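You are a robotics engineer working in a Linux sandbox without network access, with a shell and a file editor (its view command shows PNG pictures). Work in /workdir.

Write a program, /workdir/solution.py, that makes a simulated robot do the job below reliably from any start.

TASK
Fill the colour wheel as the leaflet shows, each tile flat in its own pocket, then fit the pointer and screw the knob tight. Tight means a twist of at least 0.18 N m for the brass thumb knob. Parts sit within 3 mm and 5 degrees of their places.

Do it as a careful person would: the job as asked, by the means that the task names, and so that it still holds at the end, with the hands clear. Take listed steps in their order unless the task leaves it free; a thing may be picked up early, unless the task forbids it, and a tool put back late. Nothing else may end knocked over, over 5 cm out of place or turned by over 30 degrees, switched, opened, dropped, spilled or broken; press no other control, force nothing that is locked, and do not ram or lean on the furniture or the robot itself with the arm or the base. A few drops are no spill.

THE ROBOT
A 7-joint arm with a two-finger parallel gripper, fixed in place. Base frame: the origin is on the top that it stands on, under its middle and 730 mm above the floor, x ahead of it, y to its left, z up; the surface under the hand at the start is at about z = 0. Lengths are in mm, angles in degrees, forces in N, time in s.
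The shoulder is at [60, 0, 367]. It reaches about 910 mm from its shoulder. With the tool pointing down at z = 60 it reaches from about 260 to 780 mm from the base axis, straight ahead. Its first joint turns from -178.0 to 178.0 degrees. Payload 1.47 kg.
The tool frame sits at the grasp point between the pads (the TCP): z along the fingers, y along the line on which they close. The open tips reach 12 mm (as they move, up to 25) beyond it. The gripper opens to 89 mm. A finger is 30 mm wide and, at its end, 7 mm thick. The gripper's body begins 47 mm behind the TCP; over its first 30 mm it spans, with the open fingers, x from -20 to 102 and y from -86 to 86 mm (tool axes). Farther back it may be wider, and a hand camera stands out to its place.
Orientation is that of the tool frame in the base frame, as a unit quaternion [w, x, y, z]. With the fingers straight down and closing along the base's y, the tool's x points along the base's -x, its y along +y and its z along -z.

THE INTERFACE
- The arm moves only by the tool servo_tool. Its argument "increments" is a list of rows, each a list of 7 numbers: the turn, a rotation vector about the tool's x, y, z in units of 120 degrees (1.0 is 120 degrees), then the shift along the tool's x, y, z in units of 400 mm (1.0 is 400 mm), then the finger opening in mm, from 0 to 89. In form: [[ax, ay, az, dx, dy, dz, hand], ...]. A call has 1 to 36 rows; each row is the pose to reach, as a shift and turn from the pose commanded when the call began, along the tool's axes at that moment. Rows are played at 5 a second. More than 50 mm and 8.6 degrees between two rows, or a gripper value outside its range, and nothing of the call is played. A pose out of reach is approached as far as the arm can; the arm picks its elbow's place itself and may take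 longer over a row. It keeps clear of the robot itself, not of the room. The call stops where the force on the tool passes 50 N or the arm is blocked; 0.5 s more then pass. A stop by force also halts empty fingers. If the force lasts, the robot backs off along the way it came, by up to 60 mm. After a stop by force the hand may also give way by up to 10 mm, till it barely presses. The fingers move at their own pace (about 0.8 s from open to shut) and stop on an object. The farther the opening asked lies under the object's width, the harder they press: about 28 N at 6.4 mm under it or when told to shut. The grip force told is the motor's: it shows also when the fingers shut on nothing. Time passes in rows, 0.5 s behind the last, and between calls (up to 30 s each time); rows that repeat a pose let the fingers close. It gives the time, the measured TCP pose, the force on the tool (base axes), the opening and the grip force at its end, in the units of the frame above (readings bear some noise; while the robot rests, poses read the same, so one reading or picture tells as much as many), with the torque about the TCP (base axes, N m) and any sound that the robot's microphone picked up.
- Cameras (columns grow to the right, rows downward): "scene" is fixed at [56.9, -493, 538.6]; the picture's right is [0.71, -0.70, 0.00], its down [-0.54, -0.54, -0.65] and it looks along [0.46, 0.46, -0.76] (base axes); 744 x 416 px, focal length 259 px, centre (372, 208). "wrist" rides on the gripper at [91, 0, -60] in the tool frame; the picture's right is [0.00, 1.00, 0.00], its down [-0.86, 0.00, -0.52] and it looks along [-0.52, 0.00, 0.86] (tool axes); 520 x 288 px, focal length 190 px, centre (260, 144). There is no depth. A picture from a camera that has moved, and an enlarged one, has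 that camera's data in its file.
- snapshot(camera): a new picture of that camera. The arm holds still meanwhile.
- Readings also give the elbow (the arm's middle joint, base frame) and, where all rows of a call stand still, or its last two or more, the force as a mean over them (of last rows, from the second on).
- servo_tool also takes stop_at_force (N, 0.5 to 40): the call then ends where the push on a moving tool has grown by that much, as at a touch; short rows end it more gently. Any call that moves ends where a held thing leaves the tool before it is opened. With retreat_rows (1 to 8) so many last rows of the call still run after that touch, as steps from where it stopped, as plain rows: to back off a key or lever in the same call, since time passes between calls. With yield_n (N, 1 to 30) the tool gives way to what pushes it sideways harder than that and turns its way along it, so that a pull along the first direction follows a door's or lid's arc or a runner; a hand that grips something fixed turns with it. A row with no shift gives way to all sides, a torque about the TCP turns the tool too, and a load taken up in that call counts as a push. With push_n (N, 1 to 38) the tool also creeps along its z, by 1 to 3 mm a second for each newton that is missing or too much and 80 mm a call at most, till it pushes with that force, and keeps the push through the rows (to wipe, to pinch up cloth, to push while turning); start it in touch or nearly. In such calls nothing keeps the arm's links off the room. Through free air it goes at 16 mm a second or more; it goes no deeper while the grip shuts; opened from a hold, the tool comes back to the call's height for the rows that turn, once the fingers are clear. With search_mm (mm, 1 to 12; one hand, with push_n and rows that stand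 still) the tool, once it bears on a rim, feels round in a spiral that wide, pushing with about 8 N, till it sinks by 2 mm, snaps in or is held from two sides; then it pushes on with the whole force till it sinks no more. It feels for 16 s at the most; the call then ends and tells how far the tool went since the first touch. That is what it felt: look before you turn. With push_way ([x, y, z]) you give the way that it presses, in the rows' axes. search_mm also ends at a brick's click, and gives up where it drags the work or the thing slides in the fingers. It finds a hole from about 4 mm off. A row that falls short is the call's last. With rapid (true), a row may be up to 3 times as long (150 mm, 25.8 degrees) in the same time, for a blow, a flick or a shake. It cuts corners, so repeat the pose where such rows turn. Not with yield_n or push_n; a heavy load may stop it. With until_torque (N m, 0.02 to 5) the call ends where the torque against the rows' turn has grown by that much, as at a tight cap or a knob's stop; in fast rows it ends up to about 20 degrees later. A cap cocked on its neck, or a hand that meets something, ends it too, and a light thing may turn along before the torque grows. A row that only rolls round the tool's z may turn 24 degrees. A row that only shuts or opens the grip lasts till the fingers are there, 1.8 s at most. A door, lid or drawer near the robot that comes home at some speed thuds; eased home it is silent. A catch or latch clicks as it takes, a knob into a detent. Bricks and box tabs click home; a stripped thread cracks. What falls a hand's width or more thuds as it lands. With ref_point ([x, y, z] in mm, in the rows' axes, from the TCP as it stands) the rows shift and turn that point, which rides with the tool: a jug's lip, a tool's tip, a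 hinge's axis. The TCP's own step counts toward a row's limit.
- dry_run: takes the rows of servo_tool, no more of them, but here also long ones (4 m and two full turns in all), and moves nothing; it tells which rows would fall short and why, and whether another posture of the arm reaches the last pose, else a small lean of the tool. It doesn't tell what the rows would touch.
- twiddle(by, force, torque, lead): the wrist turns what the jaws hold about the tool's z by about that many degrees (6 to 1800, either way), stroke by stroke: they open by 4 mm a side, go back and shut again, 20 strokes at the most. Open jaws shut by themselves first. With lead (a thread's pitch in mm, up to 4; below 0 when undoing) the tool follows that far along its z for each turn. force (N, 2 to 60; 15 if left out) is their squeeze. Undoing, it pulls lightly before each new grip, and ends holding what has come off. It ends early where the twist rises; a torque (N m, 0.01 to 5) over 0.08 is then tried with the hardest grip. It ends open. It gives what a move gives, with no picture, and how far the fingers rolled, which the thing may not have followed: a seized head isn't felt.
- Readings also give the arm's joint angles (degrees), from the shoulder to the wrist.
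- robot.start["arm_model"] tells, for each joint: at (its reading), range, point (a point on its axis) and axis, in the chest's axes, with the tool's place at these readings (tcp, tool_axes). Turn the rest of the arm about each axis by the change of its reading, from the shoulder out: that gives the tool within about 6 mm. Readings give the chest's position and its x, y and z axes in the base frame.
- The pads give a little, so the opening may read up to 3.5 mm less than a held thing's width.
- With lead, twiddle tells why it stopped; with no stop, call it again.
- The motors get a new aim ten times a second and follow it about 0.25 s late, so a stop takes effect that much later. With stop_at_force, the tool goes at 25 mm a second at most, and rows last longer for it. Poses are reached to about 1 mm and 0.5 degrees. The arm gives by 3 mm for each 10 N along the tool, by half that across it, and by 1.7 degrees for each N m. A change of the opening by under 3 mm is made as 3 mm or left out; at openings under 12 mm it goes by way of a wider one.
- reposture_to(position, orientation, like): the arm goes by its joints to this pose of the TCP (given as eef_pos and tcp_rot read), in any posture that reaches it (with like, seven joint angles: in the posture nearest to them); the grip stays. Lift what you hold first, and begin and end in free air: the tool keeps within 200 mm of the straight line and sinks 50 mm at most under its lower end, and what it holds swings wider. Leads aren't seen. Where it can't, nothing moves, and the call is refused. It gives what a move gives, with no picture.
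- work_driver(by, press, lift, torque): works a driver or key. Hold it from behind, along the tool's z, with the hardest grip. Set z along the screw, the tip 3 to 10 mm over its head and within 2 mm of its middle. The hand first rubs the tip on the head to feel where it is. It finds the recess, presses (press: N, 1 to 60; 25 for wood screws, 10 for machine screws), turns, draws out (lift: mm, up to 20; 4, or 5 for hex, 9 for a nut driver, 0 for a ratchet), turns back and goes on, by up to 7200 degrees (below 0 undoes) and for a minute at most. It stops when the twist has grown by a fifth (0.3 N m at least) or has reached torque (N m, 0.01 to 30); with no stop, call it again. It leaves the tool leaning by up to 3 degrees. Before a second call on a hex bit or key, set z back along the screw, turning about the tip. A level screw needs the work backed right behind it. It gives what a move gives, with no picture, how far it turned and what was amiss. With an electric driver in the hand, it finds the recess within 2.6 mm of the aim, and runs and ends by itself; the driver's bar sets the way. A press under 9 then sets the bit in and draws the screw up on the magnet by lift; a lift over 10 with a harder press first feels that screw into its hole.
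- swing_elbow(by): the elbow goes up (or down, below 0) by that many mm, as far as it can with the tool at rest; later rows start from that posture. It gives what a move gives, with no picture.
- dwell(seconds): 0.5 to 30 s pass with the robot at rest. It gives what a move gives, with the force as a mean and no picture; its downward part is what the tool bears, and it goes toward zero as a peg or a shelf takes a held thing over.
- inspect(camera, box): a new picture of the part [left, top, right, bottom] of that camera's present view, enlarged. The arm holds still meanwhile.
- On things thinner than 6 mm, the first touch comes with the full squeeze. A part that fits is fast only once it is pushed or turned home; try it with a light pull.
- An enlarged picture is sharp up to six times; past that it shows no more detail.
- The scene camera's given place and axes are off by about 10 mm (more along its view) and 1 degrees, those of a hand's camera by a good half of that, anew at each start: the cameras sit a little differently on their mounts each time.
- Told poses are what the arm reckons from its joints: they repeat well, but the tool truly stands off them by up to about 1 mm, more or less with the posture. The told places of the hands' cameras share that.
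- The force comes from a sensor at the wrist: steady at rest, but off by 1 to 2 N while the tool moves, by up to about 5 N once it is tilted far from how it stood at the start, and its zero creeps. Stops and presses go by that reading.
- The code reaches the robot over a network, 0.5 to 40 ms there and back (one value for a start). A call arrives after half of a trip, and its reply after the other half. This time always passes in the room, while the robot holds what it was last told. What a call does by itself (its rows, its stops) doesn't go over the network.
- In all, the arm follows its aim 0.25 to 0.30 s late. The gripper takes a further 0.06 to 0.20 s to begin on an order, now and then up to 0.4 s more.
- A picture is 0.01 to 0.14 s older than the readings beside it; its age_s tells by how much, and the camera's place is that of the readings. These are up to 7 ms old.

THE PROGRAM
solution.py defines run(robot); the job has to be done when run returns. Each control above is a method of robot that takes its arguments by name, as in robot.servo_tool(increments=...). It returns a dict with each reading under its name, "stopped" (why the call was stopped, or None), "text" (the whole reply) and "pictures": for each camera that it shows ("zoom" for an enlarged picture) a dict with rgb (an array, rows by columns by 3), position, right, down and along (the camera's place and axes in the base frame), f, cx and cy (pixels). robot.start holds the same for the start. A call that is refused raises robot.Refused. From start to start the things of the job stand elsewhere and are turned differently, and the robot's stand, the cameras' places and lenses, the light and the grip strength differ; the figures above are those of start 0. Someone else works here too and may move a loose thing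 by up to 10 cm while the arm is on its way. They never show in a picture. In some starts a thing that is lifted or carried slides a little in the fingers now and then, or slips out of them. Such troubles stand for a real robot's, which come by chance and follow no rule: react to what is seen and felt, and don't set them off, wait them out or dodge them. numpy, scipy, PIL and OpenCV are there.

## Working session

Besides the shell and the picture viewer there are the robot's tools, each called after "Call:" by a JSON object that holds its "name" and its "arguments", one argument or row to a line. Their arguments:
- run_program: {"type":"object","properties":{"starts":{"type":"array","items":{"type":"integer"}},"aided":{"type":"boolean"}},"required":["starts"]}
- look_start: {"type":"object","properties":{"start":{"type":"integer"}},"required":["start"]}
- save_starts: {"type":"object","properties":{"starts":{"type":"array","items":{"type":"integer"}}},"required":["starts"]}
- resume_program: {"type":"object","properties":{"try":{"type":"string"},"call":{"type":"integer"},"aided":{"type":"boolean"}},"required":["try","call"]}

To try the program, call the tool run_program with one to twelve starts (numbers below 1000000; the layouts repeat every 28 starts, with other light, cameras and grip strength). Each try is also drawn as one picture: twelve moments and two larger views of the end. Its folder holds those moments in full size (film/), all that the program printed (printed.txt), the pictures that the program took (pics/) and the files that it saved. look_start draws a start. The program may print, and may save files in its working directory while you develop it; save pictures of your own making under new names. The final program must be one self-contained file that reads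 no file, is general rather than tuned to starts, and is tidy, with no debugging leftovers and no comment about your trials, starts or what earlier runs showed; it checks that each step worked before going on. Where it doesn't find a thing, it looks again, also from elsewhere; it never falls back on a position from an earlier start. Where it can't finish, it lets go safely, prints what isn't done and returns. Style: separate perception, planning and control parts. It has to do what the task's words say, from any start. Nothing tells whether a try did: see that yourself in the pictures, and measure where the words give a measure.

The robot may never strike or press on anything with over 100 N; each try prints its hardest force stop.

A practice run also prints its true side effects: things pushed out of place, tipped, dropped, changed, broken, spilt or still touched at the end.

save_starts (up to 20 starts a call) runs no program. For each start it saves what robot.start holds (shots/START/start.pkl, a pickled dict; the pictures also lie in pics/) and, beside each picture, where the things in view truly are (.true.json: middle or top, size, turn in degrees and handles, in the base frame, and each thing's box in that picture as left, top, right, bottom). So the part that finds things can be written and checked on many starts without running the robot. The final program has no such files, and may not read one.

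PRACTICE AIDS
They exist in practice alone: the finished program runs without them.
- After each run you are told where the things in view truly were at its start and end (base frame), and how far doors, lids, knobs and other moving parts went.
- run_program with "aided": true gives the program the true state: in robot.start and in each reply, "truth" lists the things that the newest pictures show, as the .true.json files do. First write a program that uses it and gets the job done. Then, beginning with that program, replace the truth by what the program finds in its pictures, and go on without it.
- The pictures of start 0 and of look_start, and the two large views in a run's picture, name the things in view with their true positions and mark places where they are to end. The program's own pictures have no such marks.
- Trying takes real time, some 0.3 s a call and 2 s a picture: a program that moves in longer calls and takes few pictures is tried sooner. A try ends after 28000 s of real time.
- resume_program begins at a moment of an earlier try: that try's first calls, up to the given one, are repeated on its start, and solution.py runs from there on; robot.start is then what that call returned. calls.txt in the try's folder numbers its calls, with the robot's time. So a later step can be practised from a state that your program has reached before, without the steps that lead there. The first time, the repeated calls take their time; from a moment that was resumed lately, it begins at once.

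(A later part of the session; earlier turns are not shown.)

```bash
cd /workdir && cat dev/src/30_perception* dev/src/32_wheel* 
```

```text
# ======================================================================================
# Perception: pictures and edges
# ======================================================================================

def camera_pose(picture):
    axes = np.array([picture["right"], picture["down"], picture["along"]], float).T
    return pose(Rotation.from_matrix(axes).as_matrix(), picture["position"])


def fill_hull(mask, pixels, value):
    corners = np.round(np.clip(pixels, -4000, 4000) * 16).astype(np.int32)
    cv2.fillConvexPoly(mask, cv2.convexHull(corners), value, shift=4)


class View:
    """A picture, the pose of its camera and the mask of what the fingers leave free."""

    def __init__(self, picture, camera, tool=None, opening=None):
        self.rgb = picture["rgb"].astype(np.float32)
        self.camera, self.tool = camera, tool
        self.focal = picture["f"]
        self.centre = np.array([picture["cx"], picture["cy"]]) - 0.5
        self.free = np.zeros(self.rgb.shape[:2], np.uint8)
        self.free[2:-2, 2:-2] = 1
        if tool is not None:
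            for corners in finger_boxes(opening):
                fill_hull(self.free, self.project(apply(tool, corners)), 0)

    @property
    def eye(self):
        return self.camera[:3, 3]

    def project(self, points):
        local = (points - self.eye) @ self.camera[:3, :3]
        return self.centre + self.focal * local[..., :2] / np.maximum(local[..., 2:], 1.0)

    def pixel_size(self, points):
        """The width of a pixel in mm at the distance of each point."""
        return np.maximum((points - self.eye) @ self.camera[:3, 2], 1.0) / self.focal

    def disc(self, diameter, least=3):
        """A round kernel about this many mm wide on the table in the middle of the picture."""
        middle = self.back_project(np.array(self.free.shape[::-1]) / 2, MAT_TOP)
        size = int(np.clip(diameter / self.pixel_size(middle), least, 61)) | 1
        return cv2.getStructuringElement(cv2.MORPH_ELLIPSE, (size, size))

    def back_project(self, pixels, height):
        """Where the rays through these pixels meet a level plane."""
        slopes = (np.asarray(pixels) - self.centre) / self.focal
        rays = np.concatenate([slopes, np.ones_like(slopes[..., :1])], -1) @ self.camera[:3, :3].T
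        return self.eye + rays * (height - self.eye[2]) / np.minimum(rays[..., 2:], -1e-3)

    def read(self, image, pixels):
        """The values of an image of this view at an array of pixels, rows by columns by 2."""
        pixels = np.clip(pixels, -9, 9999).astype(np.float32)
        return cv2.remap(image, pixels, None, cv2.INTER_LINEAR)

    def shows(self, pixels):
        return self.read(self.free, pixels) > 0

    def cover(self, pieces, placed):
        """The mask of the pixels that convex pieces cover at this pose."""
        mask = np.zeros_like(self.free)
        for corners in pieces:
            fill_hull(mask, self.project(apply(placed, corners)), 1)
        return mask

    def without(self, pieces, placed):
        """This view with whatever lies behind the pieces left out."""
        rest = copy.copy(self)
        rest.free = self.free & ~cv2.dilate(self.cover(pieces, placed), self.disc(4))
        return rest


def level_grid(centre, half_width, step, height):
    """A square grid of points at one height; rows follow x and columns follow y."""
    offsets = np.arange(-half_width, half_width + step / 2, step)
    xs, ys = np.meshgrid(centre[0] + offsets, centre[1] + offsets, indexing="ij")
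    return np.dstack([xs, ys, np.full_like(xs, height)])


def opponents(rgb):
    """Two colour values, red-green and yellow-blue, that are zero on all greys."""
    return rgb @ np.array([[0.707, -0.707, 0.0], [0.408, 0.408, -0.816]], np.float32).T


def chroma(rgb):
    """The opponent values in a scale that shade hardly changes."""
    return opponents(rgb) / (rgb.max(axis=-1, keepdims=True) + 8)


def brightness(view):
    """The logarithm of the weakest colour channel: high on white things only."""
    return np.log(view.rgb.min(axis=2) + 30)


@dataclass
class Edges:
    """Model points, each with the place in a view where its edge was seen."""
    view: View
    points: np.ndarray
    pixels: np.ndarray
    normals: np.ndarray
    sought: int

    def errors(self, placed):
        """By how many mm the model, placed at this pose, misses the edges."""
        points = apply(placed, self.points)
        misses = np.sum((self.view.project(points) - self.pixels) * self.normals, axis=1)
        return misses * self.view.pixel_size(points)

    def centred(self, image):
        """These edges, each moved to the middle of its step in an image that blurs evenly."""
        if not len(self.pixels):
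            return self
        offsets = np.arange(-3.0, 3.1, 0.5)
        lines = self.pixels[:, None] + self.normals[:, None] * offsets[:, None]
        profiles = self.view.read(cv2.GaussianBlur(image, (0, 0), 0.5), lines)
        profiles -= profiles[:, :1]
        step = profiles[:, -1:]
        inside = np.sum(profiles * step, axis=2) / (np.sum(step ** 2, axis=2) + 1e-3)
        moves = offsets[-1] + 0.25 - 0.5 * np.clip(inside, 0, 1).sum(axis=1)
        return replace(self, pixels=self.pixels + self.normals * np.clip(moves, -2, 2)[:, None])

    def agreement(self, placed, tolerance):
        """The share of the edges sought that lie where the model has them."""
        limits = np.maximum(tolerance, 0.9 * self.view.pixel_size(apply(placed, self.points)))
        return np.sum(np.abs(self.errors(placed)) < limits) / max(self.sought, 20)


def find_edges(view, image, samples, placed, reach, least_step):
    """Looks within reach across each model edge for a step up of the image towards its left."""
    points, directions = samples
    world = apply(placed, points)
    pixels = view.project(world)
    along = unit(view.project(apply(placed, points + 0.1 * directions)) - pixels)
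    normals = np.c_[along[:, 1], -along[:, 0]]
    reaches = np.clip(reach / view.pixel_size(world), 1.5, 40)
    offsets = np.arange(-np.ceil(reaches.max()) - 1.5, np.ceil(reaches.max()) + 1.6, 0.5)
    lines = pixels[:, None] + normals[:, None] * offsets[:, None]
    profiles = sum(view.read(image, lines + side * along[:, None]) for side in (-1.2, 0, 1.2)) / 3
    free = view.shows(lines)
    steps = np.where(free[:, 4:] & free[:, :-4], profiles[:, 4:] - profiles[:, :-4], np.inf)
    before, step, after = steps[:, :-2], steps[:, 1:-1], steps[:, 2:]
    nearness = 1 - 0.6 * (offsets[3:-3] / reaches[:, None]) ** 2
    peaks = np.isfinite(step) & (step >= before) & (step > after) & (step > least_step)
    scores = np.where(peaks & (nearness > 0.39), step, 0) * nearness
    visible = free[:, len(offsets) // 2]
    rows = np.flatnonzero((scores.max(axis=1) > 0) & visible)
    best = rows, scores[rows].argmax(axis=1)
    fine = 0.25 * (before[best] - after[best]) / (before[best] - 2 * step[best] + after[best])
    seen = pixels[rows] + normals[rows] * (offsets[3:-3][best[1]] + fine)[:, None]
    return Edges(view, points[rows], seen, normals[rows], int(visible.sum()))


def fit_edges(search, place, spread, reaches):
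    """Fits parameters so that a model meets its edges, searching ever closer round it.

    place(values) gives the model's pose for each view; search(poses, reach) gives the Edges
    of each view. Returns the values and, for each view, the share of edges that agree.
    """
    values = np.zeros(len(spread))
    for reach in reaches:
        found = search(place(values), reach)

        def residuals(trial):
            return np.concatenate([edges.errors(at) for edges, at in zip(found, place(trial))])

        values = solve(residuals, values, spread, tolerance=reach / 5)
    return values, [edges.agreement(at, reaches[-1] / 2) for edges, at in zip(found, place(values))]


def level_nudge(values):
    return shift(values[0], values[1]) @ turn(z=values[2])


# ======================================================================================
# Perception: the wheel, the hand camera's mount, the mat and the leaflet
# ======================================================================================

def wheel_edges(eye, filled):
    """Samples on the edges of the white wall tops that can be seen from eye, in the wheel's frame."""
    samples = [sample_outline(ring(WHEEL_RADIUS, WALL_TOP, 120), 4.0)]
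    for name in TILE_COLOURS:
        corners = apply(pocket_turn(name), pocket_outline(name)[::-1] + (0, 0, WALL_TOP))
        points, directions = sample_outline(corners, 4.0)
        clear = norm(points[:, None] - corners, axis=2).min(axis=1) > 1.5
        if name in filled:
            clear &= np.sum(np.cross(UP, directions) * unit(eye - points), axis=1) > -0.1
        samples.append((points[clear], directions[clear]))
    return tuple(np.vstack(part) for part in zip(*samples))


def wall_search(views, filled):
    images = [brightness(view) for view in views]

    def search(poses, reach):
        return [find_edges(view, image, wheel_edges(apply(inv(at), view.eye), filled), at, reach, 0.04)
                for view, image, at in zip(views, images, poses)]

    return search


def refine_wheel(view, guess, filled, reaches, spread=(20, 20, 0.01, 0.01, 0.01, 10)):
    """The pose of the wheel near a guess, and the share of its edges that agree."""
    values, (share,) = fit_edges(wall_search([view], filled), lambda step: [guess @ nudge(step)],
                                 spread, reaches)
    return guess @ nudge(values), share


def find_wheel(view, filled=()):
    """Seeks the wheel anywhere in a view by its white rim and its yellow, red and blue pockets."""
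    step = 3.0
    grid = level_grid(view.back_project(view.centre, MAT_TOP), 750, step, MAT_TOP + WALL_TOP)
    pixels = view.project(grid)
    shown = cv2.erode(view.shows(pixels).astype(np.uint8), np.ones((5, 5)))
    level = cv2.GaussianBlur(view.read(brightness(view), pixels), (0, 0), 1.0)
    offsets = level_grid((0, 0), 150, step, 0)[..., :2]
    rim = np.exp(-((norm(offsets, axis=2) - WHEEL_RADIUS) / 6) ** 2)[..., None] * -unit(offsets)
    votes = sum(cv2.filter2D(np.tanh(slope / 0.03) * shown, -1, rim[..., axis])
                for axis, slope in enumerate(np.gradient(level)))
    peaks = np.flatnonzero(votes == cv2.dilate(votes, np.ones((15, 15))))
    spins = np.arange(0, 360, 2)
    wanted = unit(chroma(np.array([[230, 200, 40], [200, 45, 45], [40, 100, 210]], np.float32)))
    best, best_merit = None, 1.0
    for peak in peaks[np.argsort(-votes.flat[peaks])[:4]]:
        x, y, _ = grid.reshape(-1, 3)[peak]
        circles = [ring(DOT_CIRCLE + offset, MAT_TOP + WALL_TOP - 3, len(spins)) + (x, y, 0)
                   for offset in (-8, 0, 8)]
        colours = chroma(view.read(view.rgb, view.project(np.array(circles)))).mean(axis=0)
        likeness = np.clip(3 * colours @ wanted.T - 2 * norm(colours, axis=1)[:, None], 0, 0.4)
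        score = sum(np.roll(likeness[:, dot], dot * len(spins) // 3) for dot in range(3))
        score = sum(np.roll(score, offset) * (5 - abs(offset)) for offset in range(-4, 5)) / 25
        if score.max() > 0.4:
            guess = shift(x, y, MAT_TOP) @ turn(z=spins[score.argmax()])
            wheel, share = refine_wheel(view, guess, filled, (14, 10, 7, 5, 3), (20, 20, 8, 1, 1, 10))
            if share + score.max() > best_merit:
                best, best_merit = wheel, share + score.max()
    return best


def calibrate_mount(views, guesses):
    """Finds how the hand camera truly sits, from views of the wheel taken in different poses.

    Returns the correction to the camera's pose, the wheel's pose and the views' agreement.
    """
    wheel = laid_flat(guesses[-1], MAT_TOP)
    marks = ring(WHEEL_RADIUS, WALL_TOP, 6)

    def place(values):
        seen_from = inv(nudge(values[:6]))
        return [view.camera @ seen_from @ inv(view.camera) @ wheel @ level_nudge(values[6:])
                for view in views]

    def disagreement(values):
        return np.concatenate([view.project(apply(at, marks)) - view.project(apply(guess, marks))
                               for view, at, guess in zip(views, place(values), guesses)]).ravel()

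    spread = (8, 8, 8, 1, 1, 1, 30, 30, 5)
    rough = solve(disagreement, np.zeros(9), spread, tolerance=2.0, rounds=15)
    values, shares = fit_edges(wall_search(views, ()), lambda step: place(rough + step),
                               spread, (8, 5, 3, 2, 1.5))
    values += rough
    return nudge(values[:6]), wheel @ level_nudge(values[6:]), shares


def woodiness(view):
    """Between 0 on grey things and 1 on the warm colour of the table."""
    colours = chroma(cv2.GaussianBlur(view.rgb, (0, 0), 0.7))
    warm = unit(np.array([0.45, 0.89], np.float32))
    return np.clip((3 * colours @ warm - 2 * norm(colours, axis=2)) / 0.25, 0, 1)


def wood_map(views, images, points):
    """For each point: above zero where the views show the table there, below where they do not."""
    shown = [view.shows(view.project(points)) for view in views]
    total = sum((view.read(image, view.project(points)) - 0.4) * seen
                for view, image, seen in zip(views, images, shown))
    return total / np.maximum(np.sum(shown, axis=0, dtype=np.float32), 1)


def border_search(views, images, border):
    return lambda poses, reach: [find_edges(view, image, border, at, reach, 0.15)
                                 for view, image, at in zip(views, images, poses)]


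def find_mat(views, wheel):
    """The pose of the mat's top, with x along it and y towards its far side."""
    step, half_width = 10.0, 700
    images = [woodiness(view) for view in views]
    wood = wood_map(views, images, level_grid(wheel[:2, 3], half_width, step, MAT_TOP))
    size, middle = np.round(np.array(MAT_SIZE[::-1]) / step).astype(int), half_width / step
    best, best_score = None, -np.inf
    for spin in np.arange(0, 180, 3):
        turned = cv2.warpAffine(wood, cv2.getRotationMatrix2D((middle, middle), -spin, 1), wood.shape)
        inside, around = (cv2.boxFilter(turned, -1, tuple(size + band), normalize=False)
                          for band in (0, 8))
        score = (around - 2 * inside)[int(middle) - 20:int(middle) + 21, int(middle) - 10:int(middle) + 11]
        if score.max() > best_score:
            row, column = np.unravel_index(score.argmax(), score.shape)
            best_score = score.max()
            best = shift(*wheel[:2, 3], MAT_TOP) @ turn(z=spin) @ shift((row - 20) * step, (column - 10) * step)
    if best[:2, 1] @ best[:2, 3] < 0:
        best = best @ turn(z=180)
    border = sample_outline(box_corners((-0.5, 0.5), (-0.5, 0.5), (0,))[[0, 1, 3, 2]] * (*MAT_SIZE, 0), 8.0)
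    values, _ = fit_edges(border_search(views, images, border),
                          lambda trial: [best @ level_nudge(trial)] * len(views), (30, 30, 5), (30, 15, 8))
    return best @ level_nudge(values)


def find_leaflet(views, mat):
    """The pose of the middle of the leaflet's lower edge, or None if it is not seen clearly."""
    images = [woodiness(view) for view in views]
    half, lean = LEAFLET_SIZE[0] / 2, shift(z=LEAFLET_FOOT) @ turn(x=LEAFLET_LEAN)
    corners = np.array([(half, 70, 0), (half, 0, 0), (-half, 0, 0), (-half, 70, 0)], float)
    border = sample_edges(corners[:-1], corners[1:], 5.0)
    foot = mat @ shift(0, MAT_SIZE[1] / 2 + 25, -MAT_TOP)
    strip = apply(foot @ lean, level_grid((0, 510), 500, 5.0, 0)[:, :8])
    wood = wood_map(views, images, strip).mean(axis=1)
    window = np.r_[np.ones(8), -np.ones(int(LEAFLET_SIZE[0] / 5) + 1), np.ones(8)]
    foot = foot @ shift(5.0 * np.convolve(wood, window, "same").argmax() - 500)
    values, shares = fit_edges(border_search(views, images, border),
                               lambda step: [foot @ level_nudge(step) @ lean] * len(views),
                               (20, 20, 5), (30, 20, 12, 8, 6))
    return foot @ level_nudge(values) @ lean if max(shares) > 0.6 else None
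```

```bash
cd /workdir && cat dev/src/34_parts* dev/src/36_close*
```

```text
# ======================================================================================
# Perception: the loose parts
# ======================================================================================

COMPASS = ring(1.0, count=32)[:, :2]


class Palette:
    """Tells colours apart in the light at hand, by taking the mat for grey."""

    def __init__(self, views, mat):
        self.mat = mat
        spots = level_grid((0, 0), 420, 12, 0).reshape(-1, 3)
        spots = apply(mat, spots[np.abs(spots[:, 1]) < MAT_SIZE[1] / 2 - 15])[None]
        seen = np.vstack([view.read(view.rgb, view.project(spots))[view.shows(view.project(spots))]
                          for view in views]) + 1
        darker = seen[seen.min(axis=1) < np.percentile(seen.min(axis=1), 55)]
        self.gains = 1 / np.median(darker / darker.mean(axis=1, keepdims=True), axis=0)

    def colours(self, view, blur=0.8):
        return chroma(cv2.GaussianBlur(view.rgb, (0, 0), blur) * self.gains)

    def wood(self, view, colours):
        """The colour that the table has in this view."""
        usual = np.array([0.11, 0.29], np.float32)
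        pixels = np.dstack(np.meshgrid(*(np.arange(0, size, 4) for size in colours.shape[1::-1])))
        beyond = (np.abs(apply(inv(self.mat), view.back_project(pixels, 0))[..., :2])
                  - np.array(MAT_SIZE) / 2).max(axis=2)
        picked = colours[::4, ::4][(beyond > 10) & (beyond < 200)]
        picked = picked[norm(picked - usual, axis=1) < 0.09]
        return np.median(picked, axis=0) if len(picked) > 200 else None


def off_paint(name, colours):
    """How far colours lie off a tile's hue, and how strong they are beside its paint."""
    paint = chroma(np.array(TILE_COLOURS[name], np.float32))
    return colours @ unit(paint[::-1] * (-1, 1)), colours @ paint / (paint @ paint)


def colour_misfit(name, colour):
    """How unlike a tile's paint a colour is; gloss may make it paler, but keeps its hue."""
    sideways, strength = off_paint(name, colour)
    return float(np.hypot(sideways / 0.02, np.log(max(strength, 0.01)) / 0.25))


def brassiness(colours, wood):
    """Positive where the colour is a deeper or greener yellow than the table's."""
    deeper = (colours - (0.0, 0.17) if wood is None else colours - wood) @ unit(np.array([-0.35, 1.0]))
    return np.minimum(deeper - 0.055, colours[..., 1] - 0.8 * np.abs(colours[..., 0]))


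def darkness(view):
    return -np.log(view.rgb.max(axis=2) + 12)


def mask_of(name, view, colours, wood):
    """Where a view has the look of this part, and the areas in square mm that it may cover."""
    if name == "pointer":
        dark = cv2.morphologyEx(cv2.GaussianBlur(darkness(view), (0, 0), 0.7), cv2.MORPH_TOPHAT,
                                np.ones_like(view.disc(36)))
        return ((dark > 0.3) & (colours @ (0.6, 0.8) < 0.13)).astype(np.uint8), (1200, 7000)
    if name == "knob":
        mask = cv2.morphologyEx((brassiness(colours, wood) > 0).astype(np.uint8), cv2.MORPH_CLOSE, view.disc(3))
        cv2.drawContours(mask, cv2.findContours(mask, cv2.RETR_EXTERNAL, cv2.CHAIN_APPROX_NONE)[0], -1, 1, -1)
        return cv2.morphologyEx(mask, cv2.MORPH_OPEN, view.disc(5)), (350, 1600)
    sideways, strength = off_paint(name, colours)
    mask = (np.abs(sideways) < (0.04 if is_tint(name) else 0.06)) & (strength > 0.5) & (strength < 2)
    if wood is not None:
        mask &= norm(colours - wood, axis=2) > 0.04
    mask = cv2.morphologyEx(mask.astype(np.uint8), cv2.MORPH_CLOSE, np.ones((3, 3)))
    return cv2.morphologyEx(mask, cv2.MORPH_OPEN, view.disc(3, least=5)), (1200, 6000)


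@dataclass
class Blob:
    """A patch of a view that may be a part."""
    view: View
    outline: np.ndarray
    colour: np.ndarray
    place: np.ndarray

    def extents(self):
        """How far the patch reaches in each direction, and where nothing hides its end."""
        reach = self.outline @ COMPASS.T
        ends = self.outline[reach.argmax(axis=0)]
        return reach.max(axis=0), self.view.shows(ends[:, None] + 2.5 * COMPASS[::4]).all(axis=1)


def find_blobs(names, view, palette):
    """Yields the name and the patch for all that looks like one of these parts and shows well."""
    colours = palette.colours(view)
    wood = palette.wood(view, colours)
    for name in names:
        mask, (least, most) = mask_of(name, view, colours, wood)
        for contour in cv2.findContours(mask & view.free, cv2.RETR_EXTERNAL, cv2.CHAIN_APPROX_NONE)[0]:
            hull = cv2.convexHull(contour)[:, 0].astype(float)
            ground = view.back_project(hull, MAT_TOP + 6)
            if least < cv2.contourArea(ground[:, :2].astype(np.float32)) < most:
                inside = cv2.drawContours(np.zeros_like(mask), [contour], 0, 1, -1) & mask
                blob = Blob(view, hull, np.median(colours[inside > 0], axis=0),
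                            (ground.min(axis=0) + ground.max(axis=0)) / 2)
                if blob.extents()[1].mean() > 0.6:
                    yield name, blob


def lying_turns(tilts, spins):
    """Orientations with each of the tilts in all directions, and each of the spins."""
    axes = [axis for tilt in tilts for axis in ring(tilt, count=12 if tilt % 180 else 1)]
    return np.array([turn(*axis) @ turn(z=spin) for axis in axes for spin in spins])


TILE_TURNS = lying_turns((0, 20), range(0, 360, 10))
POINTER_TURNS = lying_turns((0,), range(0, 180, 6))
KNOB_TURNS = lying_turns((0, 20, 40, 60, 90, 180), (0,))


def fit_outline(name, blobs, count):
    """Poses at which a part fills the outlines of its patches, each with its misfit in mm."""
    turns, tilt_spread = {"pointer": (POINTER_TURNS, 3), "knob": (KNOB_TURNS, 90)}.get(name, (TILE_TURNS, 15))
    corners = np.vstack(convex_pieces(name))
    middle = (corners.min(axis=0) + corners.max(axis=0)) / 2
    anchor = np.mean([blob.place for blob in blobs], axis=0)
    extents = [blob.extents() for blob in blobs]

    def misses(points):
        return [((blob.view.project(points) @ COMPASS[clear].T).max(axis=-2) - reach[clear])
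                * blob.view.pixel_size(blob.place) for blob, (reach, clear) in zip(blobs, extents)]

    def cost(errors, axis):
        return np.log1p(errors ** 2).mean(axis=-1) + 0.03 * (angle_between(axis, UP) / tilt_spread) ** 2

    def refine(orientation):
        def placed(values):
            return shift(*anchor) @ nudge(values) @ orientation @ shift(*-middle)

        def residuals(values):
            return np.concatenate(misses(apply(placed(values), corners)))

        values = solve(residuals, np.zeros(6), (30, 30, 6 * len(blobs) ** 2, tilt_spread, tilt_spread, 20), 1.5)
        return placed(values), float(np.sqrt(np.expm1(cost(residuals(values), placed(values)[:3, 2]))))

    rough = misses((corners - middle) @ turns[:, :3, :3].transpose(0, 2, 1) + anchor)
    centred = [errors - errors @ COMPASS[clear] @ np.linalg.pinv(COMPASS[clear])
               for errors, (_, clear) in zip(rough, extents)]
    likeliest = np.argsort(cost(np.hstack(centred), turns[:, :3, 2]))[:count]
    return sorted((refine(turns[index]) for index in likeliest), key=lambda result: result[1])


@dataclass
class Sighting:
    """A part as one view shows it; the lower the doubt, the better shape and colour match."""
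    name: str
    blob: Blob
    pose: np.ndarray
    doubt: float


def sight_parts(names, view, palette, accepts):
    """The sightings of these parts in a view, among the patches that the given function accepts."""
    sightings = []
    for name, blob in find_blobs(names, view, palette):
        colour_doubt = colour_misfit(name, blob.colour) if name in TILE_COLOURS else 0.0
        if colour_doubt < 4.5 and accepts(name, blob):
            placed, misfit = fit_outline(name, [blob], 3)[0]
            allowed = (1.5 if name == "pointer" else 0.6) + 0.25 * view.pixel_size(blob.place)
            hidden = 1 - blob.extents()[1].mean()
            doubt = 0.6 * colour_doubt + misfit / allowed + 3 * hidden
            if misfit < 2.5 * allowed and -15 < placed[2, 3] < 70:
                sightings.append(Sighting(name, blob, placed, doubt))
    return sightings


def assign_parts(names, sightings):
    """Shares the sighted things out among the parts, one each; gives each part's best sighting."""
    things = []
    for sighting in sorted(sightings, key=lambda sighting: sighting.doubt):
        if sighting.name in names:
            same = [thing for thing in things if norm(thing[0].blob.place - sighting.blob.place) < 24]
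            if same:
                same[0].append(sighting)
            else:
                things.append([sighting])
    unseen = 5.0
    doubts = [[min((s.doubt for s in thing if s.name == name), default=unseen) for thing in things]
              for name in names]
    doubts = np.minimum(np.reshape(doubts, (len(names), len(things))), unseen)
    return {names[row]: next(s for s in things[column] if s.name == names[row])
            for row, column in zip(*linear_sum_assignment(doubts)) if doubts[row, column] < unseen}


def silhouette(pieces, view, placed):
    """Samples on the outline that convex pieces show in a view, in their own frame."""
    samples = []
    for corners in pieces:
        pixels = view.project(apply(placed, corners)).astype(np.float32)
        hull = cv2.convexHull(pixels, clockwise=True, returnPoints=False)[:, 0]
        points, directions = sample_outline(corners[hull], 1.5)
        others = view.cover([other for other in pieces if other is not corners], placed)
        hidden = view.read(cv2.dilate(others, np.ones((5, 5))), view.project(apply(placed, points))[None])[0]
        samples.append((points[hidden == 0], directions[hidden == 0]))
    return tuple(np.vstack(part) for part in zip(*samples))


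def likeness(name, view, palette, placed):
    """An image that is higher on this part than on what lies around it."""
    if name == "pointer":
        return 0.6 * darkness(view)
    colours = palette.colours(view, blur=0.5)
    if name == "knob":
        return 4 * brassiness(colours, palette.wood(view, colours))
    inside = colours[view.cover(convex_pieces(name), placed) & view.free > 0]
    if len(inside) < 50:
        raise Setback(f"the {name} is out of sight")
    paint = np.median(inside, axis=0)
    if colour_misfit(name, paint) > 5:
        paint = chroma(np.array(TILE_COLOURS[name], np.float32))
    return -np.minimum(norm(colours - paint, axis=2) / min(norm(paint), 0.35), 1.2)


def fit_part(name, views, palette, place, spread, reaches, pieces=None):
    """Fits the parameters of place, which gives a part's pose, to its outline in close views."""
    start = place(np.zeros(len(spread)))
    images = [likeness(name, view, palette, start) for view in views]
    paints = [view.rgb if name == "pointer" else opponents(view.rgb * palette.gains) for view in views]
    pieces = pieces or convex_pieces(name)

    def search(poses, reach):
        return [find_edges(view, image, silhouette(pieces, view, at), at, reach, 0.08).centred(paint)
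                for view, image, paint, at in zip(views, images, paints, poses)]

    values, shares = fit_edges(search, lambda step: [place(step)] * len(views), spread, reaches)
    return place(values), np.mean(shares)


def refine_lying(name, views, palette, guess, spread=(5, 5, 5, 10, 10, 10)):
    """The pose of a part near a guess, and the share of its outline that agrees."""
    middle = shift(z=handle_of(name).height / 2)
    return fit_part(name, views, palette, lambda step: guess @ middle @ nudge(step) @ inv(middle),
                    spread, (5, 3, 2, 1.2))


def measure_part(name, blobs, palette):
    """The pose that best explains a part's patches in views from several sides, and its agreement."""
    guesses = []
    for guess, _ in fit_outline(name, blobs, len(KNOB_TURNS) if name == "knob" else 8):
        axes = slice(2 if name == "knob" else 0, 3)
        if all(np.abs(guess - other)[:3, axes].max() > 0.2 for other in guesses):
            guesses.append(guess)
    fits = [refine_lying(name, [blob.view for blob in blobs], palette, guess) for guess in guesses[:6]]
    return max(fits, key=lambda fit: fit[1] - tilt_of(fit[0]) / 1000)


def refine_seated(name, view, palette, seat):
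    """The pose of a part near its seat; of a tile, only what stands above the walls is matched."""
    pieces = convex_pieces(name)
    if name in TILE_COLOURS:
        pieces[0][:, 2] = np.maximum(pieces[0][:, 2], WALL_TOP - POCKET_FLOOR - 0.5)
    return fit_part(name, [view], palette, lambda step: seat @ nudge(step),
                    (2, 2, 0.5, 1, 1, 4), (4, 2, 1.2), pieces)


def refine_held(name, view, palette, held, looseness=1.0):
    """The pose in the tool frame of a part that may have slid or swung between the pads."""
    pinch = shift(*apply(held, (0, 0, handle_of(name).height)))

    def place(step):
        return view.tool @ pinch @ shift(*step[:3]) @ turn(y=step[3]) @ inv(pinch) @ held @ turn(z=step[4])

    spread = (1.0 * looseness, 0.3, 0.15 * looseness ** 2, 0.5 * looseness ** 2, 3 * looseness)
    placed, share = fit_part(name, [view], palette, place, spread, (3 * looseness, 2 * looseness, 2, 1.2))
    return inv(view.tool) @ placed, share
```

```bash
cd /workdir && cat dev/src/40_planning*
```

```text
# ======================================================================================
# Planning: reach and clearance
# ======================================================================================

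DOWNWARD = turn(x=180)
ROW_SHIFT, ROW_TURN = 45.0, 8.0
CRUISE_HEIGHT = 100.0      # the hand and its load travel above this, and so above all loose things
BACK_OFF = 40.0            # the length of the straight way in to a grip and out of it
FINGER_GAP = 11.0          # the room beside each finger on the way in
REGRIP_COST = 45.0         # what it costs to set a part down and take it again


class Arm:
    """The arm's kinematics, for many poses at once."""

    def __init__(self, start):
        model = start["arm_model"]
        chest = pose(np.array(start["chest axes"]).T, start["chest position"])
        self.rest = np.array(model["at"])
        self.limits = np.array(model["range"])
        self.points = apply(chest, model["point"])
        self.axes = unit(np.array(model["axis"]) @ chest[:3, :3].T)
        self.tool = chest @ pose(np.array(model["tool_axes"]).T, model["tcp"])
        self.shoulder = self.points[0]

    def forward(self, joints):
        """The tool's pose and each joint's point and axis."""
        rotation, offset = np.eye(3)[None], np.zeros((len(joints), 3))
        points, axes = [], []
        for angle, point, axis in zip(np.radians(joints - self.rest).T, self.points, self.axes):
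            points.append(rotation @ point + offset)
            axes.append(np.broadcast_to(rotation @ axis, offset.shape))
            rotation = rotation @ Rotation.from_rotvec(angle[:, None] * axis).as_matrix()
            offset = points[-1] - rotation @ point
        moved = np.tile(np.eye(4), (len(joints), 1, 1))
        moved[:, :3, :3], moved[:, :3, 3] = rotation, offset
        return moved @ self.tool, np.stack(points, 1), np.stack(axes, 1)

    def inverse(self, tools):
        """Elbow-up joint angles for these poses, the joints' points, and which are reached."""
        polar = self.to_polar(tools)
        joints = np.tile([0.0, 20, 0, 120, 0, 40, 0], (len(tools), 1))
        joints[:, 0], joints[:, 6] = polar[:, 0], -polar[:, 3]
        upright = 1e-4 * np.array([0, 0, 1, 0, 0.5, 0, 0])
        for _ in range(30):
            reached, points, axes = self.forward(joints)
            turned = tools[:, :3, :3] @ reached[:, :3, :3].transpose(0, 2, 1)
            error = np.c_[(tools - reached)[:, :3, 3] / 300, Rotation.from_matrix(turned).as_rotvec()]
            effect = np.concatenate([np.cross(axes, reached[:, None, :3, 3] - points) / 300, axes], 2)
            step = np.linalg.solve(effect @ effect.transpose(0, 2, 1) + np.diag(upright + 2e-3),
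                                   effect @ error[..., None] - (upright * np.radians(joints))[..., None])
            step = np.degrees(step[..., 0])
            joints += step / np.maximum(1, np.abs(step).max(axis=1, keepdims=True) / 20)
            joints = np.clip(joints, self.limits[:, 0], self.limits[:, 1])
        return joints, points, norm(error, axis=1) < 0.004

    def strain(self, joints):
        """A cost that grows as the arm nears its limits, stretches out or twists."""
        _, _, roll, elbow, forearm, _, hand = np.abs(joints.T)
        return (np.maximum(elbow - 172, 0) * 2 + np.maximum(38 - elbow, 0) * 2
                + np.maximum(-35 - joints[:, 1], 0) + np.maximum(hand - 110, 0) * 0.5
                + hand * 0.02 + (roll + forearm) * 0.08)

    def to_polar(self, tools):
        """Bearing, radius and height about the shoulder, the hand's twist, and its lean."""
        offsets = tools[:, :2, 3] - self.shoulder[:2]
        bearings = bearing(offsets.T)
        local = Rotation.from_euler("z", -bearings[:, None], degrees=True).as_matrix() @ tools[:, :3, :3]
        lean = unit(np.cross(-UP, local[:, :, 2])) * angle_between(-UP, local[:, :, 2])[:, None]
        upright = Rotation.from_rotvec(-lean, degrees=True).as_matrix() @ local
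        return np.c_[bearings, norm(offsets, axis=1), tools[:, 2, 3],
                     bearing(upright[:, :, 0].T), lean[:, :2]]

    def from_polar(self, polar):
        around, radius, height, twist = polar[:, :4].T
        rotations = (Rotation.from_euler("z", around[:, None], degrees=True)
                     * Rotation.from_rotvec(np.c_[polar[:, 4:], 0 * around], degrees=True)
                     * Rotation.from_euler("z", twist[:, None], degrees=True))
        tools = np.tile(np.eye(4), (len(polar), 1, 1))
        tools[:, :3, :3] = rotations.as_matrix() @ DOWNWARD[:3, :3]
        tools[:, :3, 3] = np.c_[self.shoulder[0] + radius * np.cos(np.radians(around)),
                                self.shoulder[1] + radius * np.sin(np.radians(around)), height]
        return tools


@dataclass
class Solid:
    """A box about its pose whose sides are grown by a radius; with no width, a cylinder."""
    pose: np.ndarray
    half: tuple
    radius: float = 0.0

    def distance(self, points):
        beyond = np.abs((points - self.pose[:3, 3]) @ self.pose[:3, :3]) - self.half
        sideways = (norm(np.maximum(beyond[..., :2], 0), axis=-1)
                    + np.minimum(beyond[..., :2].max(axis=-1), 0) - self.radius)
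        return (np.hypot(np.maximum(sideways, 0), np.maximum(beyond[..., 2], 0))
                + np.minimum(np.maximum(sideways, beyond[..., 2]), 0))


def block(frame, xs, ys, zs):
    low, high = np.array([xs, ys, zs], float).T
    return Solid(frame @ shift(*(low + high) / 2), tuple((high - low) / 2))


def cylinder(frame, radius, bottom, top):
    return Solid(frame @ shift(z=(bottom + top) / 2), (0, 0, (top - bottom) / 2), radius)


TABLE = block(np.eye(4), (-2000, 2000), (-2000, 2000), (-100, 0))
ROBOT_STAND = [block(np.eye(4), (-140, 140), (-135, 225), (70, 104)), cylinder(np.eye(4), 112, 0, 75),
               cylinder(shift(60, 0), 78, 100, 440), cylinder(shift(-100, 190), 50, 100, 1000)]


def wheel_solids(wheel):
    return [cylinder(wheel, WHEEL_RADIUS, 0, WALL_TOP), cylinder(wheel, PILLAR_RADIUS, 0, PILLAR_TOP),
            cylinder(wheel, STUD_RADIUS, 0, STUD_TOP)]


def part_solids(name, placed, doubt=0.0):
    if name == "pointer":
        return [block(placed, (-BLADE_LENGTH, BLADE_LENGTH), (-7 - doubt, 7 + doubt), (0, BLADE_THICKNESS)),
                cylinder(placed, HUB_RADIUS + doubt, 0, HUB_HEIGHT)]
    if name == "knob":
        return [cylinder(placed, KNOB_RADIUS + doubt, 0, KNOB_HEIGHT)]
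    return [cylinder(placed, 22 + doubt, 0, TILE_THICKNESS), cylinder(placed, PEG_RADIUS + doubt, 0, PEG_TOP)]


def leaflet_solid(leaflet, mat):
    """The leaflet with its stand; if it has not been seen, all the space where it may be."""
    if leaflet is None:
        return block(mat @ shift(0, MAT_SIZE[1] / 2 + 15, -MAT_TOP) @ turn(x=LEAFLET_LEAN),
                     (-290, 290), (0, LEAFLET_SIZE[1] + 25), (-250, 0))
    half = LEAFLET_SIZE[0] / 2 + 5
    return block(leaflet, (-half, half), (-10, LEAFLET_SIZE[1] + 5), (-250, 4))


def mat_solids(mat):
    """The mat, and the space well beyond it, where walls and other desk things may stand."""
    x, y = np.array(MAT_SIZE) / 2
    far, up = 2000, (-100, 2000)
    solids = [block(mat, (-x, x), (-y, y), (-MAT_TOP, 0)), block(mat, (-far, far), (y + 210, far), up)]
    for end in (mat, mat @ np.diag([-1.0, 1, 1, 1])):
        solids += [block(end, (x + 260, far), (-far, far), up), block(end, (x + 80, far), (y + 90, far), (0, 200))]
    return solids


def steps_between(start, end, longest=ROW_SHIFT, widest=ROW_TURN):
    """Poses along the straight way from start to end, no more than one row apart."""
    step = difference(start, end)
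    count = int(np.ceil(max(norm(step[:3]) / longest, norm(step[3:]) / widest, 1e-3)))
    return [start @ nudge(step * k / count) for k in range(1, count + 1)]


def sight_room(target, directions):
    """How far the lines of sight that leave a target in these directions pass from the robot's stand."""
    heights = np.array([90.0, 110, 160, 220, 300])[:, None, None] - target[2]
    points = target + directions * heights / np.maximum(directions[:, 2:], 0.2)
    return np.min([solid.distance(points) for solid in ROBOT_STAND], axis=(0, 1))


def grips_on(name):
    """The tool poses, in a part's frame, that pinch its handle; and by how much each is pitched."""
    handle = handle_of(name)
    spins = (0, 180) if name == "pointer" else range(0, 360, 10)
    pitches = (0, 15, -15, 30, -30) + {"pointer": (), "knob": (45, 60)}.get(name, (-38, 45))
    grips = []
    for spin, pitch in itertools.product(spins, pitches):
        sine, cosine = np.sin(np.radians(pitch)), np.cos(np.radians(pitch))
        depth = max((handle.finger_room - (15 - 10 * abs(sine)) * abs(sine)) / cosine, 6.0)
        grips.append(shift(z=handle.height) @ turn(z=spin) @ DOWNWARD @ turn(y=pitch)
                     @ shift(10 * sine, 0, depth - finger_tip(handle.width)))
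    return np.array(grips), np.tile(pitches, len(spins))


class Planner:
    """Chooses poses and routes that the arm reaches and that keep clear of the given solids."""

    def __init__(self, arm):
        self.arm = arm

    def assess(self, tools, spheres, solids):
        """For each tool pose: the room between each solid and the spheres or the arm, and the strain."""
        joints, points, reached = self.arm.inverse(tools)
        centres = spheres[:, :3] @ tools[:, :3, :3].transpose(0, 2, 1) + tools[:, None, :3, 3]
        forearm = [points[:, 3] + (points[:, 4] - points[:, 3]) * part for part in (0, 0.5, 0.75, 1)]
        centres = np.concatenate([centres, np.stack(forearm + [points[:, 6]], 1)], 1)
        radii = np.r_[spheres[:, 3], 90, 55, 55, 55, 55]
        rooms = np.stack([(solid.distance(centres) - radii).min(axis=1) for solid in solids], 1)
        return rooms, np.where(reached, self.arm.strain(joints), np.inf)

    def viewpoint(self, mount, target, distance, slant, others, twist, spheres, solids):
        """A tool pose that shows the target above the fingers.

        The line of sight is about slant off the vertical and keeps away from the other directions.
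        """
        sight = (mount @ turn(x=12))[:3, 2]
        leans = [(0, 0)] + [point[:2] for lean in (12, 24, 36, 48) for point in ring(lean, count=8)]
        offset = np.asarray(target[:2]) - self.arm.shoulder[:2]
        polar = np.array([(bearing(offset), 1, 0, spin, *lean)
                          for spin in np.arange(-120, 121, 15) for lean in leans])
        costs, poses = [], []
        for scale in (1.0, 1.3, 1.7):
            tools = self.arm.from_polar(polar)
            backwards = -tools[:, :3, :3] @ sight
            tools[:, :3, 3] = target + backwards * distance * scale - tools[:, :3, :3] @ mount[:3, 3]
            crowding = sum(np.maximum(slant + 5 - angle_between(backwards, other), 0) for other in others)
            poses.append(tools)
            costs.append(np.abs(angle_between(backwards, UP) - slant) + 2 * crowding
                         + 2 * np.maximum(35 - sight_room(target, backwards), 0)
                         + 0.5 * norm(polar[:, 4:], axis=1) + 40 * (scale - 1)
                         + 0.15 * np.abs(self.arm.to_polar(tools)[:, 3] - twist))
        poses, costs = np.concatenate(poses), np.concatenate(costs)
        best, best_cost = None, np.inf
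        for batch in np.array_split(np.argsort(costs), 20):
            if costs[batch[0]] >= best_cost:
                break
            rooms, strain = self.assess(poses[batch], spheres, solids)
            totals = np.where(rooms.min(axis=1) > 15, costs[batch] + strain, np.inf)
            if totals.min() < best_cost:
                best, best_cost = poses[batch[totals.argmin()]], totals.min()
        if best is None:
            raise Setback(f"no pose to look at {np.round(target)} from")
        return best

    def work_cost(self, tools, opening, solids, rise=5):
        """What it costs to work at each of these poses, drawn back from it, and raised above it."""
        stations = np.concatenate([tools, tools @ shift(z=-BACK_OFF), shift(z=rise) @ tools])
        rooms, strain = self.assess(stations, hand_spheres(opening), solids)
        costs = np.where(rooms.min(axis=1) > 1, strain + np.maximum(10 - rooms, 0).sum(axis=1), np.inf)
        return costs.reshape(3, -1).max(axis=0)

    def choose_grip(self, name, part, seats, solids, tried):
        """The best grip on a part, and the seat it serves: None if it needs a second grip.

        Tool poses that were tried before are shunned, and make one more regrip less welcome.
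        """
        grips, pitches = grips_on(name)
        width, tools = handle_of(name).width, part @ grips
        picking = self.work_cost(tools, width + 2 * FINGER_GAP, solids) + 0.4 * np.abs(pitches)
        for tool in tried:
            if norm(tool[:3, 3] - part[:3, 3]) < 60:
                picking += 0.4 * np.maximum(50 - angle_between(tools[:, :3, 0], tool[:3, 0]), 0)
        if not np.isfinite(picking).any():
            raise Setback(f"no grip on the {name} is in reach")
        steady = np.abs(pitches) <= (0 if name == "knob" else 30)
        placing = np.full((len(seats) + 1, len(grips)), np.inf)
        placing[-1] = REGRIP_COST * (10 if name == "pointer" else 1 + len(tried))
        for row, seat in enumerate(seats):
            placing[row, steady] = (self.work_cost(seat @ grips[steady], width + FINGER_GAP, solids, rise=70)
                                    + 3 * np.maximum(np.abs(pitches[steady]) - 15, 0))
        seat, grip = np.unravel_index((picking + placing).argmin(), placing.shape)
        return grips[grip], (*seats, None)[seat]

    def choose_rest(self, name, held, near, mat, solids):
        """A pose on a free patch of the mat where a held part can be set down and taken again."""
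        reach = norm(np.vstack(convex_pieces(name))[:, :2], axis=1).max() + 12
        spots = level_grid((0, 0), 420, 20, 0).reshape(-1, 3)
        spots = apply(mat, spots[(np.abs(spots[:, :2]) < np.array(MAT_SIZE) / 2 - reach).all(axis=1)])
        standing = [solid for solid in solids if solid.pose[2, 3] > MAT_TOP]
        room = np.min([solid.distance(spots + 5 * UP) for solid in standing], axis=0)
        radius = norm(spots[:, :2] - self.arm.shoulder[:2], axis=1)
        costs = (3 * np.maximum(reach - room, 0) + 0.2 * np.maximum(np.abs(radius - 450) - 130, 0)
                 + 0.01 * norm(spots - near, axis=1))
        choices = list(itertools.product(np.argsort(costs)[:25], range(0, 360, 30)))
        rests = np.array([shift(*spots[spot]) @ turn(z=spin) for spot, spin in choices])
        totals = (self.work_cost(rests @ inv(held), handle_of(name).width + 2 * FINGER_GAP, solids)
                  + [costs[spot] for spot, _ in choices])
        if not np.isfinite(totals).any():
            raise Setback(f"no place to set the {name} down")
        return rests[totals.argmin()]

    def route(self, start, goal, spheres, solids):
        """The rows of a short way from start to goal, at cruising height and clear of the solids."""
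        first, last = self.arm.to_polar(np.array([start, goal]))
        cruise = CRUISE_HEIGHT + max((spheres[:, 3] - spheres[:, :3] @ end[2, :3]).max() for end in (start, goal))
        top = max(first[2], last[2], cruise)
        heights = sorted({cruise, top, top + 40, top + 100, max(top, 340)})
        shapes = itertools.product(heights, (0, 0.5, 1), (0, 80, -80), (0, 70))
        routes = [self.trace(first, last, *shape) for shape in shapes]
        lengths = [np.r_[0, np.cumsum(norm(np.diff(route[:, :3, 3], axis=0), axis=1))] for route in routes]
        effort = [length[-1] + 3 * route[:, 2, 3].max() for length, route in zip(lengths, routes)]
        best, least_lack = None, 8.0
        for index in np.argsort(effort, kind="stable"):
            route, length = routes[index], lengths[index][:, None]
            rooms, strain = self.assess(route, spheres, solids)
            wanted = np.minimum(rooms[0] + 0.1 * length, rooms[-1] + 0.1 * (length[-1] - length))
            lack = np.max(np.minimum(wanted, 12) - 2 - rooms) if np.isfinite(strain[1:]).all() else np.inf
            if lack < least_lack:
                best, least_lack = route, lack
            if lack <= 0:
                break
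        if best is None:
            raise Setback(f"no clear way to {np.round(goal[:3, 3])}")
        return self.thin_out(best)

    def trace(self, first, last, height, curve, bow, stand_off):
        """Close poses that rise to a height, cross over and come down.

        The crossing is straight at curve 0 and goes round the arm's base at 1, bowed outwards by bow.
        An end near the base is left or reached from stand_off farther out.
        """
        lifted, arrived = first.copy(), last.copy()
        for end in (lifted, arrived):
            end[1] += stand_off * (end[1] < 330)
            end[2] = max(end[2], height)
        ends = self.arm.from_polar(np.array([lifted, arrived]))
        count = int(max(apart(*ends)[0] / 12, np.abs(arrived - lifted)[[0, 3, 4, 5]].sum() / 2.5)) + 2
        part = np.linspace(0, 1, count)[:, None]
        across = lifted + (arrived - lifted) * part
        straight = self.arm.to_polar(ends[0] + (ends[1] - ends[0]) * part[..., None])
        across[:, :2] = curve * across[:, :2] + (1 - curve) * straight[:, :2]
        across[:, 1] += bow * np.sin(np.pi * part[:, 0]) * min(1, count / 15)
        rise = np.linspace(first, lifted, int(norm(lifted - first) / 12) + 2)
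        fall = np.linspace(arrived, last, int(norm(last - arrived) / 12) + 2)
        return self.arm.from_polar(np.vstack([rise, across, fall]))

    @staticmethod
    def thin_out(route):
        """Keeps poses a row apart, and the doubled ones that mark the corners."""
        rows = [route[0]]
        for here, onward in zip(route[1:], route[2:]):
            distance, angle = apart(rows[-1], onward)
            corner = max(apart(here, onward)) < 1e-3 and max(apart(rows[-1], here)) > 1e-3
            if distance > ROW_SHIFT or angle > ROW_TURN or corner:
                rows += [here] * (2 if corner else 1)
        return rows[1:] + [route[-1]]
```

```bash
cd /workdir && cat dev/trace.py dev/logshim.py dev/build.py dev/ed.py dev/logs.py; ls runs | tail -20
```

```text
_T=[]
def _tr(*a):
    t=[r.get('time_s') for n,k,r in PROXY.log if 'time_s' in r][-1]
    _T.append(f'{len(PROXY.log)-1} t{t:.0f} '+' '.join(np.array2string(x,precision=2,suppress_small=True) if isinstance(x,np.ndarray) else f'{x:.2f}' if isinstance(x,float) else str(x) for x in a))
    open('trace.txt','a').write(_T[-1]+'\n')
_print=print
def print(*a):
    _print(len(PROXY.log)-1,*a); _tr('PRINT',*a)
def _wrap(name,show,cls=None):
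    f=getattr(cls,name) if cls else globals()[name]
    def g(*a,**k):
        r=f(*a,**k)
        try: show(r,*a,**k)
        except Exception as e: _tr('trace error',name,repr(e))
        return r
    if cls: setattr(cls,name,g)
    else: globals()[name]=g
def _note(kind,**k): NOTES.append(dict(kind=kind,call=len(PROXY.log)-1,**k))
_wrap('calibrate_mount',lambda r,*a:(_tr('mount',difference(np.eye(4),r[0]),np.array(r[2])),_note('mount',mount_error=r[0],wheel=r[1])))
_wrap('measure_part',lambda r,n,b,p:(_tr('measure',n,len(b),r[0][:3,3],'yaw',float(bearing(r[0][:,0])),'tilt',float(tilt_of(r[0])),float(r[1])),_note('measure',name=n,pose=r[0],share=r[1])))
_wrap('refine_lying',lambda r,n,v,p,g,*a:a and (_tr(' pre',difference(g,r[0]),float(r[1])),_note('pre',name=n,pose=r[0],guess=g,share=r[1])))
_wrap('refine_held',lambda r,n,v,p,g,looseness=1:(_tr(' held',looseness,difference(g,r[0]),float(r[1])),_note('held',name=n,pose=v.tool@r[0],held=r[0],guess=g,share=r[1])))
_wrap('refine_seated',lambda r,n,v,p,g:(_tr(' seated',n,difference(g,r[0]),float(r[1])),_note('seated',name=n,pose=r[0],guess=g,share=r[1])))
_wrap('refine_wheel',lambda r,v,g,f,re,*a:re[0]!=14 and (_tr(' wheel',difference(g,r[0]),float(r[1])),_note('wheel',pose=r[0],guess=g,share=r[1],fitted=list(f))))
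_wrap('choose_grip',lambda r,s,n,p,*a:_tr(' grip',n,'pitch',float(180-tilt_of(r[0])),s.arm.to_polar((p@r[0])[None])[0].round(),'STAGE' if r[1] is None else s.arm.to_polar((r[1]@r[0])[None])[0].round()),Planner)
_wrap('height_over_seat',lambda r,s,w:_tr(' over seat',difference(w@s.load.seat,s.hand.tool@s.load.held),s.hand.force),Job)
_wrap('line_up',lambda r,s:_tr(' lined',difference(r@s.load.seat,s.hand.tool@s.load.held),s.hand.opening),Job)
_wrap('survey',lambda r,s:(_tr('survey',{n:round(float(x.doubt),1) for n,x in s.site.loose().items()}),_note('site',mat=s.site.mat,leaflet=s.site.leaflet,gains=s.site.palette.gains)),Job)
_wrap('straighten',lambda r,s,*a:_tr(' straighten',s.joints),Hand)
import pickle as _pk, time as _tm, traceback as _tb
class _Proxy:
    def __init__(s, r):
        s.r=r; s.Refused=r.Refused; s.start=r.start; s.log=[]; s.keep('start',{},r.start)
    def keep(s,name,kw,rep):
        rep=dict(rep)
        if 'pictures' in rep and rep['pictures']:
            rep['pictures']={k:{**p,'rgb':cv2.imencode('.png',p['rgb'])[1]} for k,p in rep['pictures'].items()}
        s.log.append((name,kw,rep))
    def __getattr__(s,name):
        def call(**kw):
            try: rep=getattr(s.r,name)(**kw)
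            except s.r.Refused as e:
                s.log.append((name,kw,{'refused':str(e)})); print('REFUSED',name,str(e)[:200]); raise
            s.keep(name,kw,rep); return rep
        return call
_run=run
NOTES=[]
def run(robot):
    global PROXY
    PROXY=p=_Proxy(robot); t=_tm.time()
    try: _run(p)
    except Exception: print(_tb.format_exc())
    finally:
        _pk.dump(p.log,open('log.pkl','wb')); _pk.dump(NOTES,open('notes.pkl','wb'))
        print('calls',len(p.log),'real',round(_tm.time()-t),'cpu',round(_tm.process_time()))
import glob,sys
# build.py [extra files...]  -> solution.py ; dev/sol.py always holds the plain program
src=''.join(open(f).read() for f in sorted(glob.glob('/workdir/dev/src/*.py'))).rstrip()+'\n'
open('/workdir/dev/sol.py','w').write(src)
if len(sys.argv)>1:
    extra=[] if sys.argv[1]=='final' else sys.argv[1:]
    open('/workdir/solution.py','w').write(src+''.join('\n\n'+open('/workdir/dev/'+f).read() for f in extra))
print(src.count('\n'),'lines')
def sub(f,a,b,n=1):
    import glob
    f=f if '/' in f else glob.glob(f'/workdir/dev/src/{f}*.py')[0]
    s=open(f).read(); assert s.count(a)>=1,(f,a); open(f,'w').write(s.replace(a,b,n))
import pickle,glob,sys,json,re
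sys.path.insert(0,'/workdir/dev')
from sol import *
np.set_printoptions(precision=2,suppress=True,linewidth=170)
def load(run):
    d=glob.glob(f'/workdir/runs/*{run}')[-1] if not run.startswith('/') else run
    L=pickle.load(open(d+'/log.pkl','rb'));N=pickle.load(open(d+'/notes.pkl','rb'))
    for n,k,r in L:
        for p in (r.get('pictures') or {}).values(): p['rgb']=cv2.imdecode(p['rgb'],1)
    return L,N
def tool_of(r): return pose(Rotation.from_quat(np.roll(r['tcp_rot'],-1)).as_matrix(),r['eef_pos'])
def views_of(L,err):
    st=L[0][2];tm=inv(tool_of(st))@camera_pose(st['pictures']['wrist']);out={};op=89
    for i,(n,k,r) in enumerate(L):
        op=r.get('opening',op)
        if i and r.get('pictures'):
            p=list(r['pictures'].values())[0];c=camera_pose(p)
            out[i]=View(p,c) if k.get('camera')=='scene' else View(p,c@err,c@inv(tm),op)
    return out
def bgr(v,sc=1):
    im=v.rgb[...,::-1].astype('u1').copy()
    return im if sc==1 else cv2.resize(im,None,fx=sc,fy=sc,interpolation=cv2.INTER_CUBIC)
def mont(ims,cols,f='/workdir/dev/a.png'):
    h,w=ims[0].shape[:2];ims=[cv2.resize(i if i.ndim==3 else cv2.cvtColor(i,cv2.COLOR_GRAY2BGR),(w,h),interpolation=cv2.INTER_AREA) for i in ims]
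    while len(ims)%cols: ims.append(np.zeros_like(ims[0]))
    cv2.imwrite(f,np.vstack([np.hstack(ims[i:i+cols]) for i in range(0,len(ims),cols)]))
def truth(s):
    T={}
    for c in ('scene','wrist'):
        for t in json.load(open(f'/workdir/shots/{s%28}/pics/000_{c}.true.json'))['things']: T[t['name'].removesuffix(' tile')]=t
    return T
def dots(im,v,P,col=(0,255,0),sc=1,r=0.8):
    for u in (v.project(P)+.5)*sc-.5:
        if abs(u).max()<1e4: cv2.circle(im,(int(u[0]*16),int(u[1]*16)),int(r*16),col,-1,cv2.LINE_AA,4)
    return im
def full(run):
    L,N=load(run);err=[n for n in N if n['kind']=='mount'][-1]['mount_error'];V=views_of(L,err);s=[n for n in N if n['kind']=='site'][-1]
    pal=Palette.__new__(Palette);pal.mat=s['mat'];pal.gains=s['gains'];return L,N,V,pal
010_start11
010_start12
010_start20
010_start24
010_start6
011_start24
012_start24
013_start24
013_start9
014_start1
014_start11
014_start12
014_start15
014_start20
014_start27
014_start6
014_start8
015_start0
015_start15
015_start3
```

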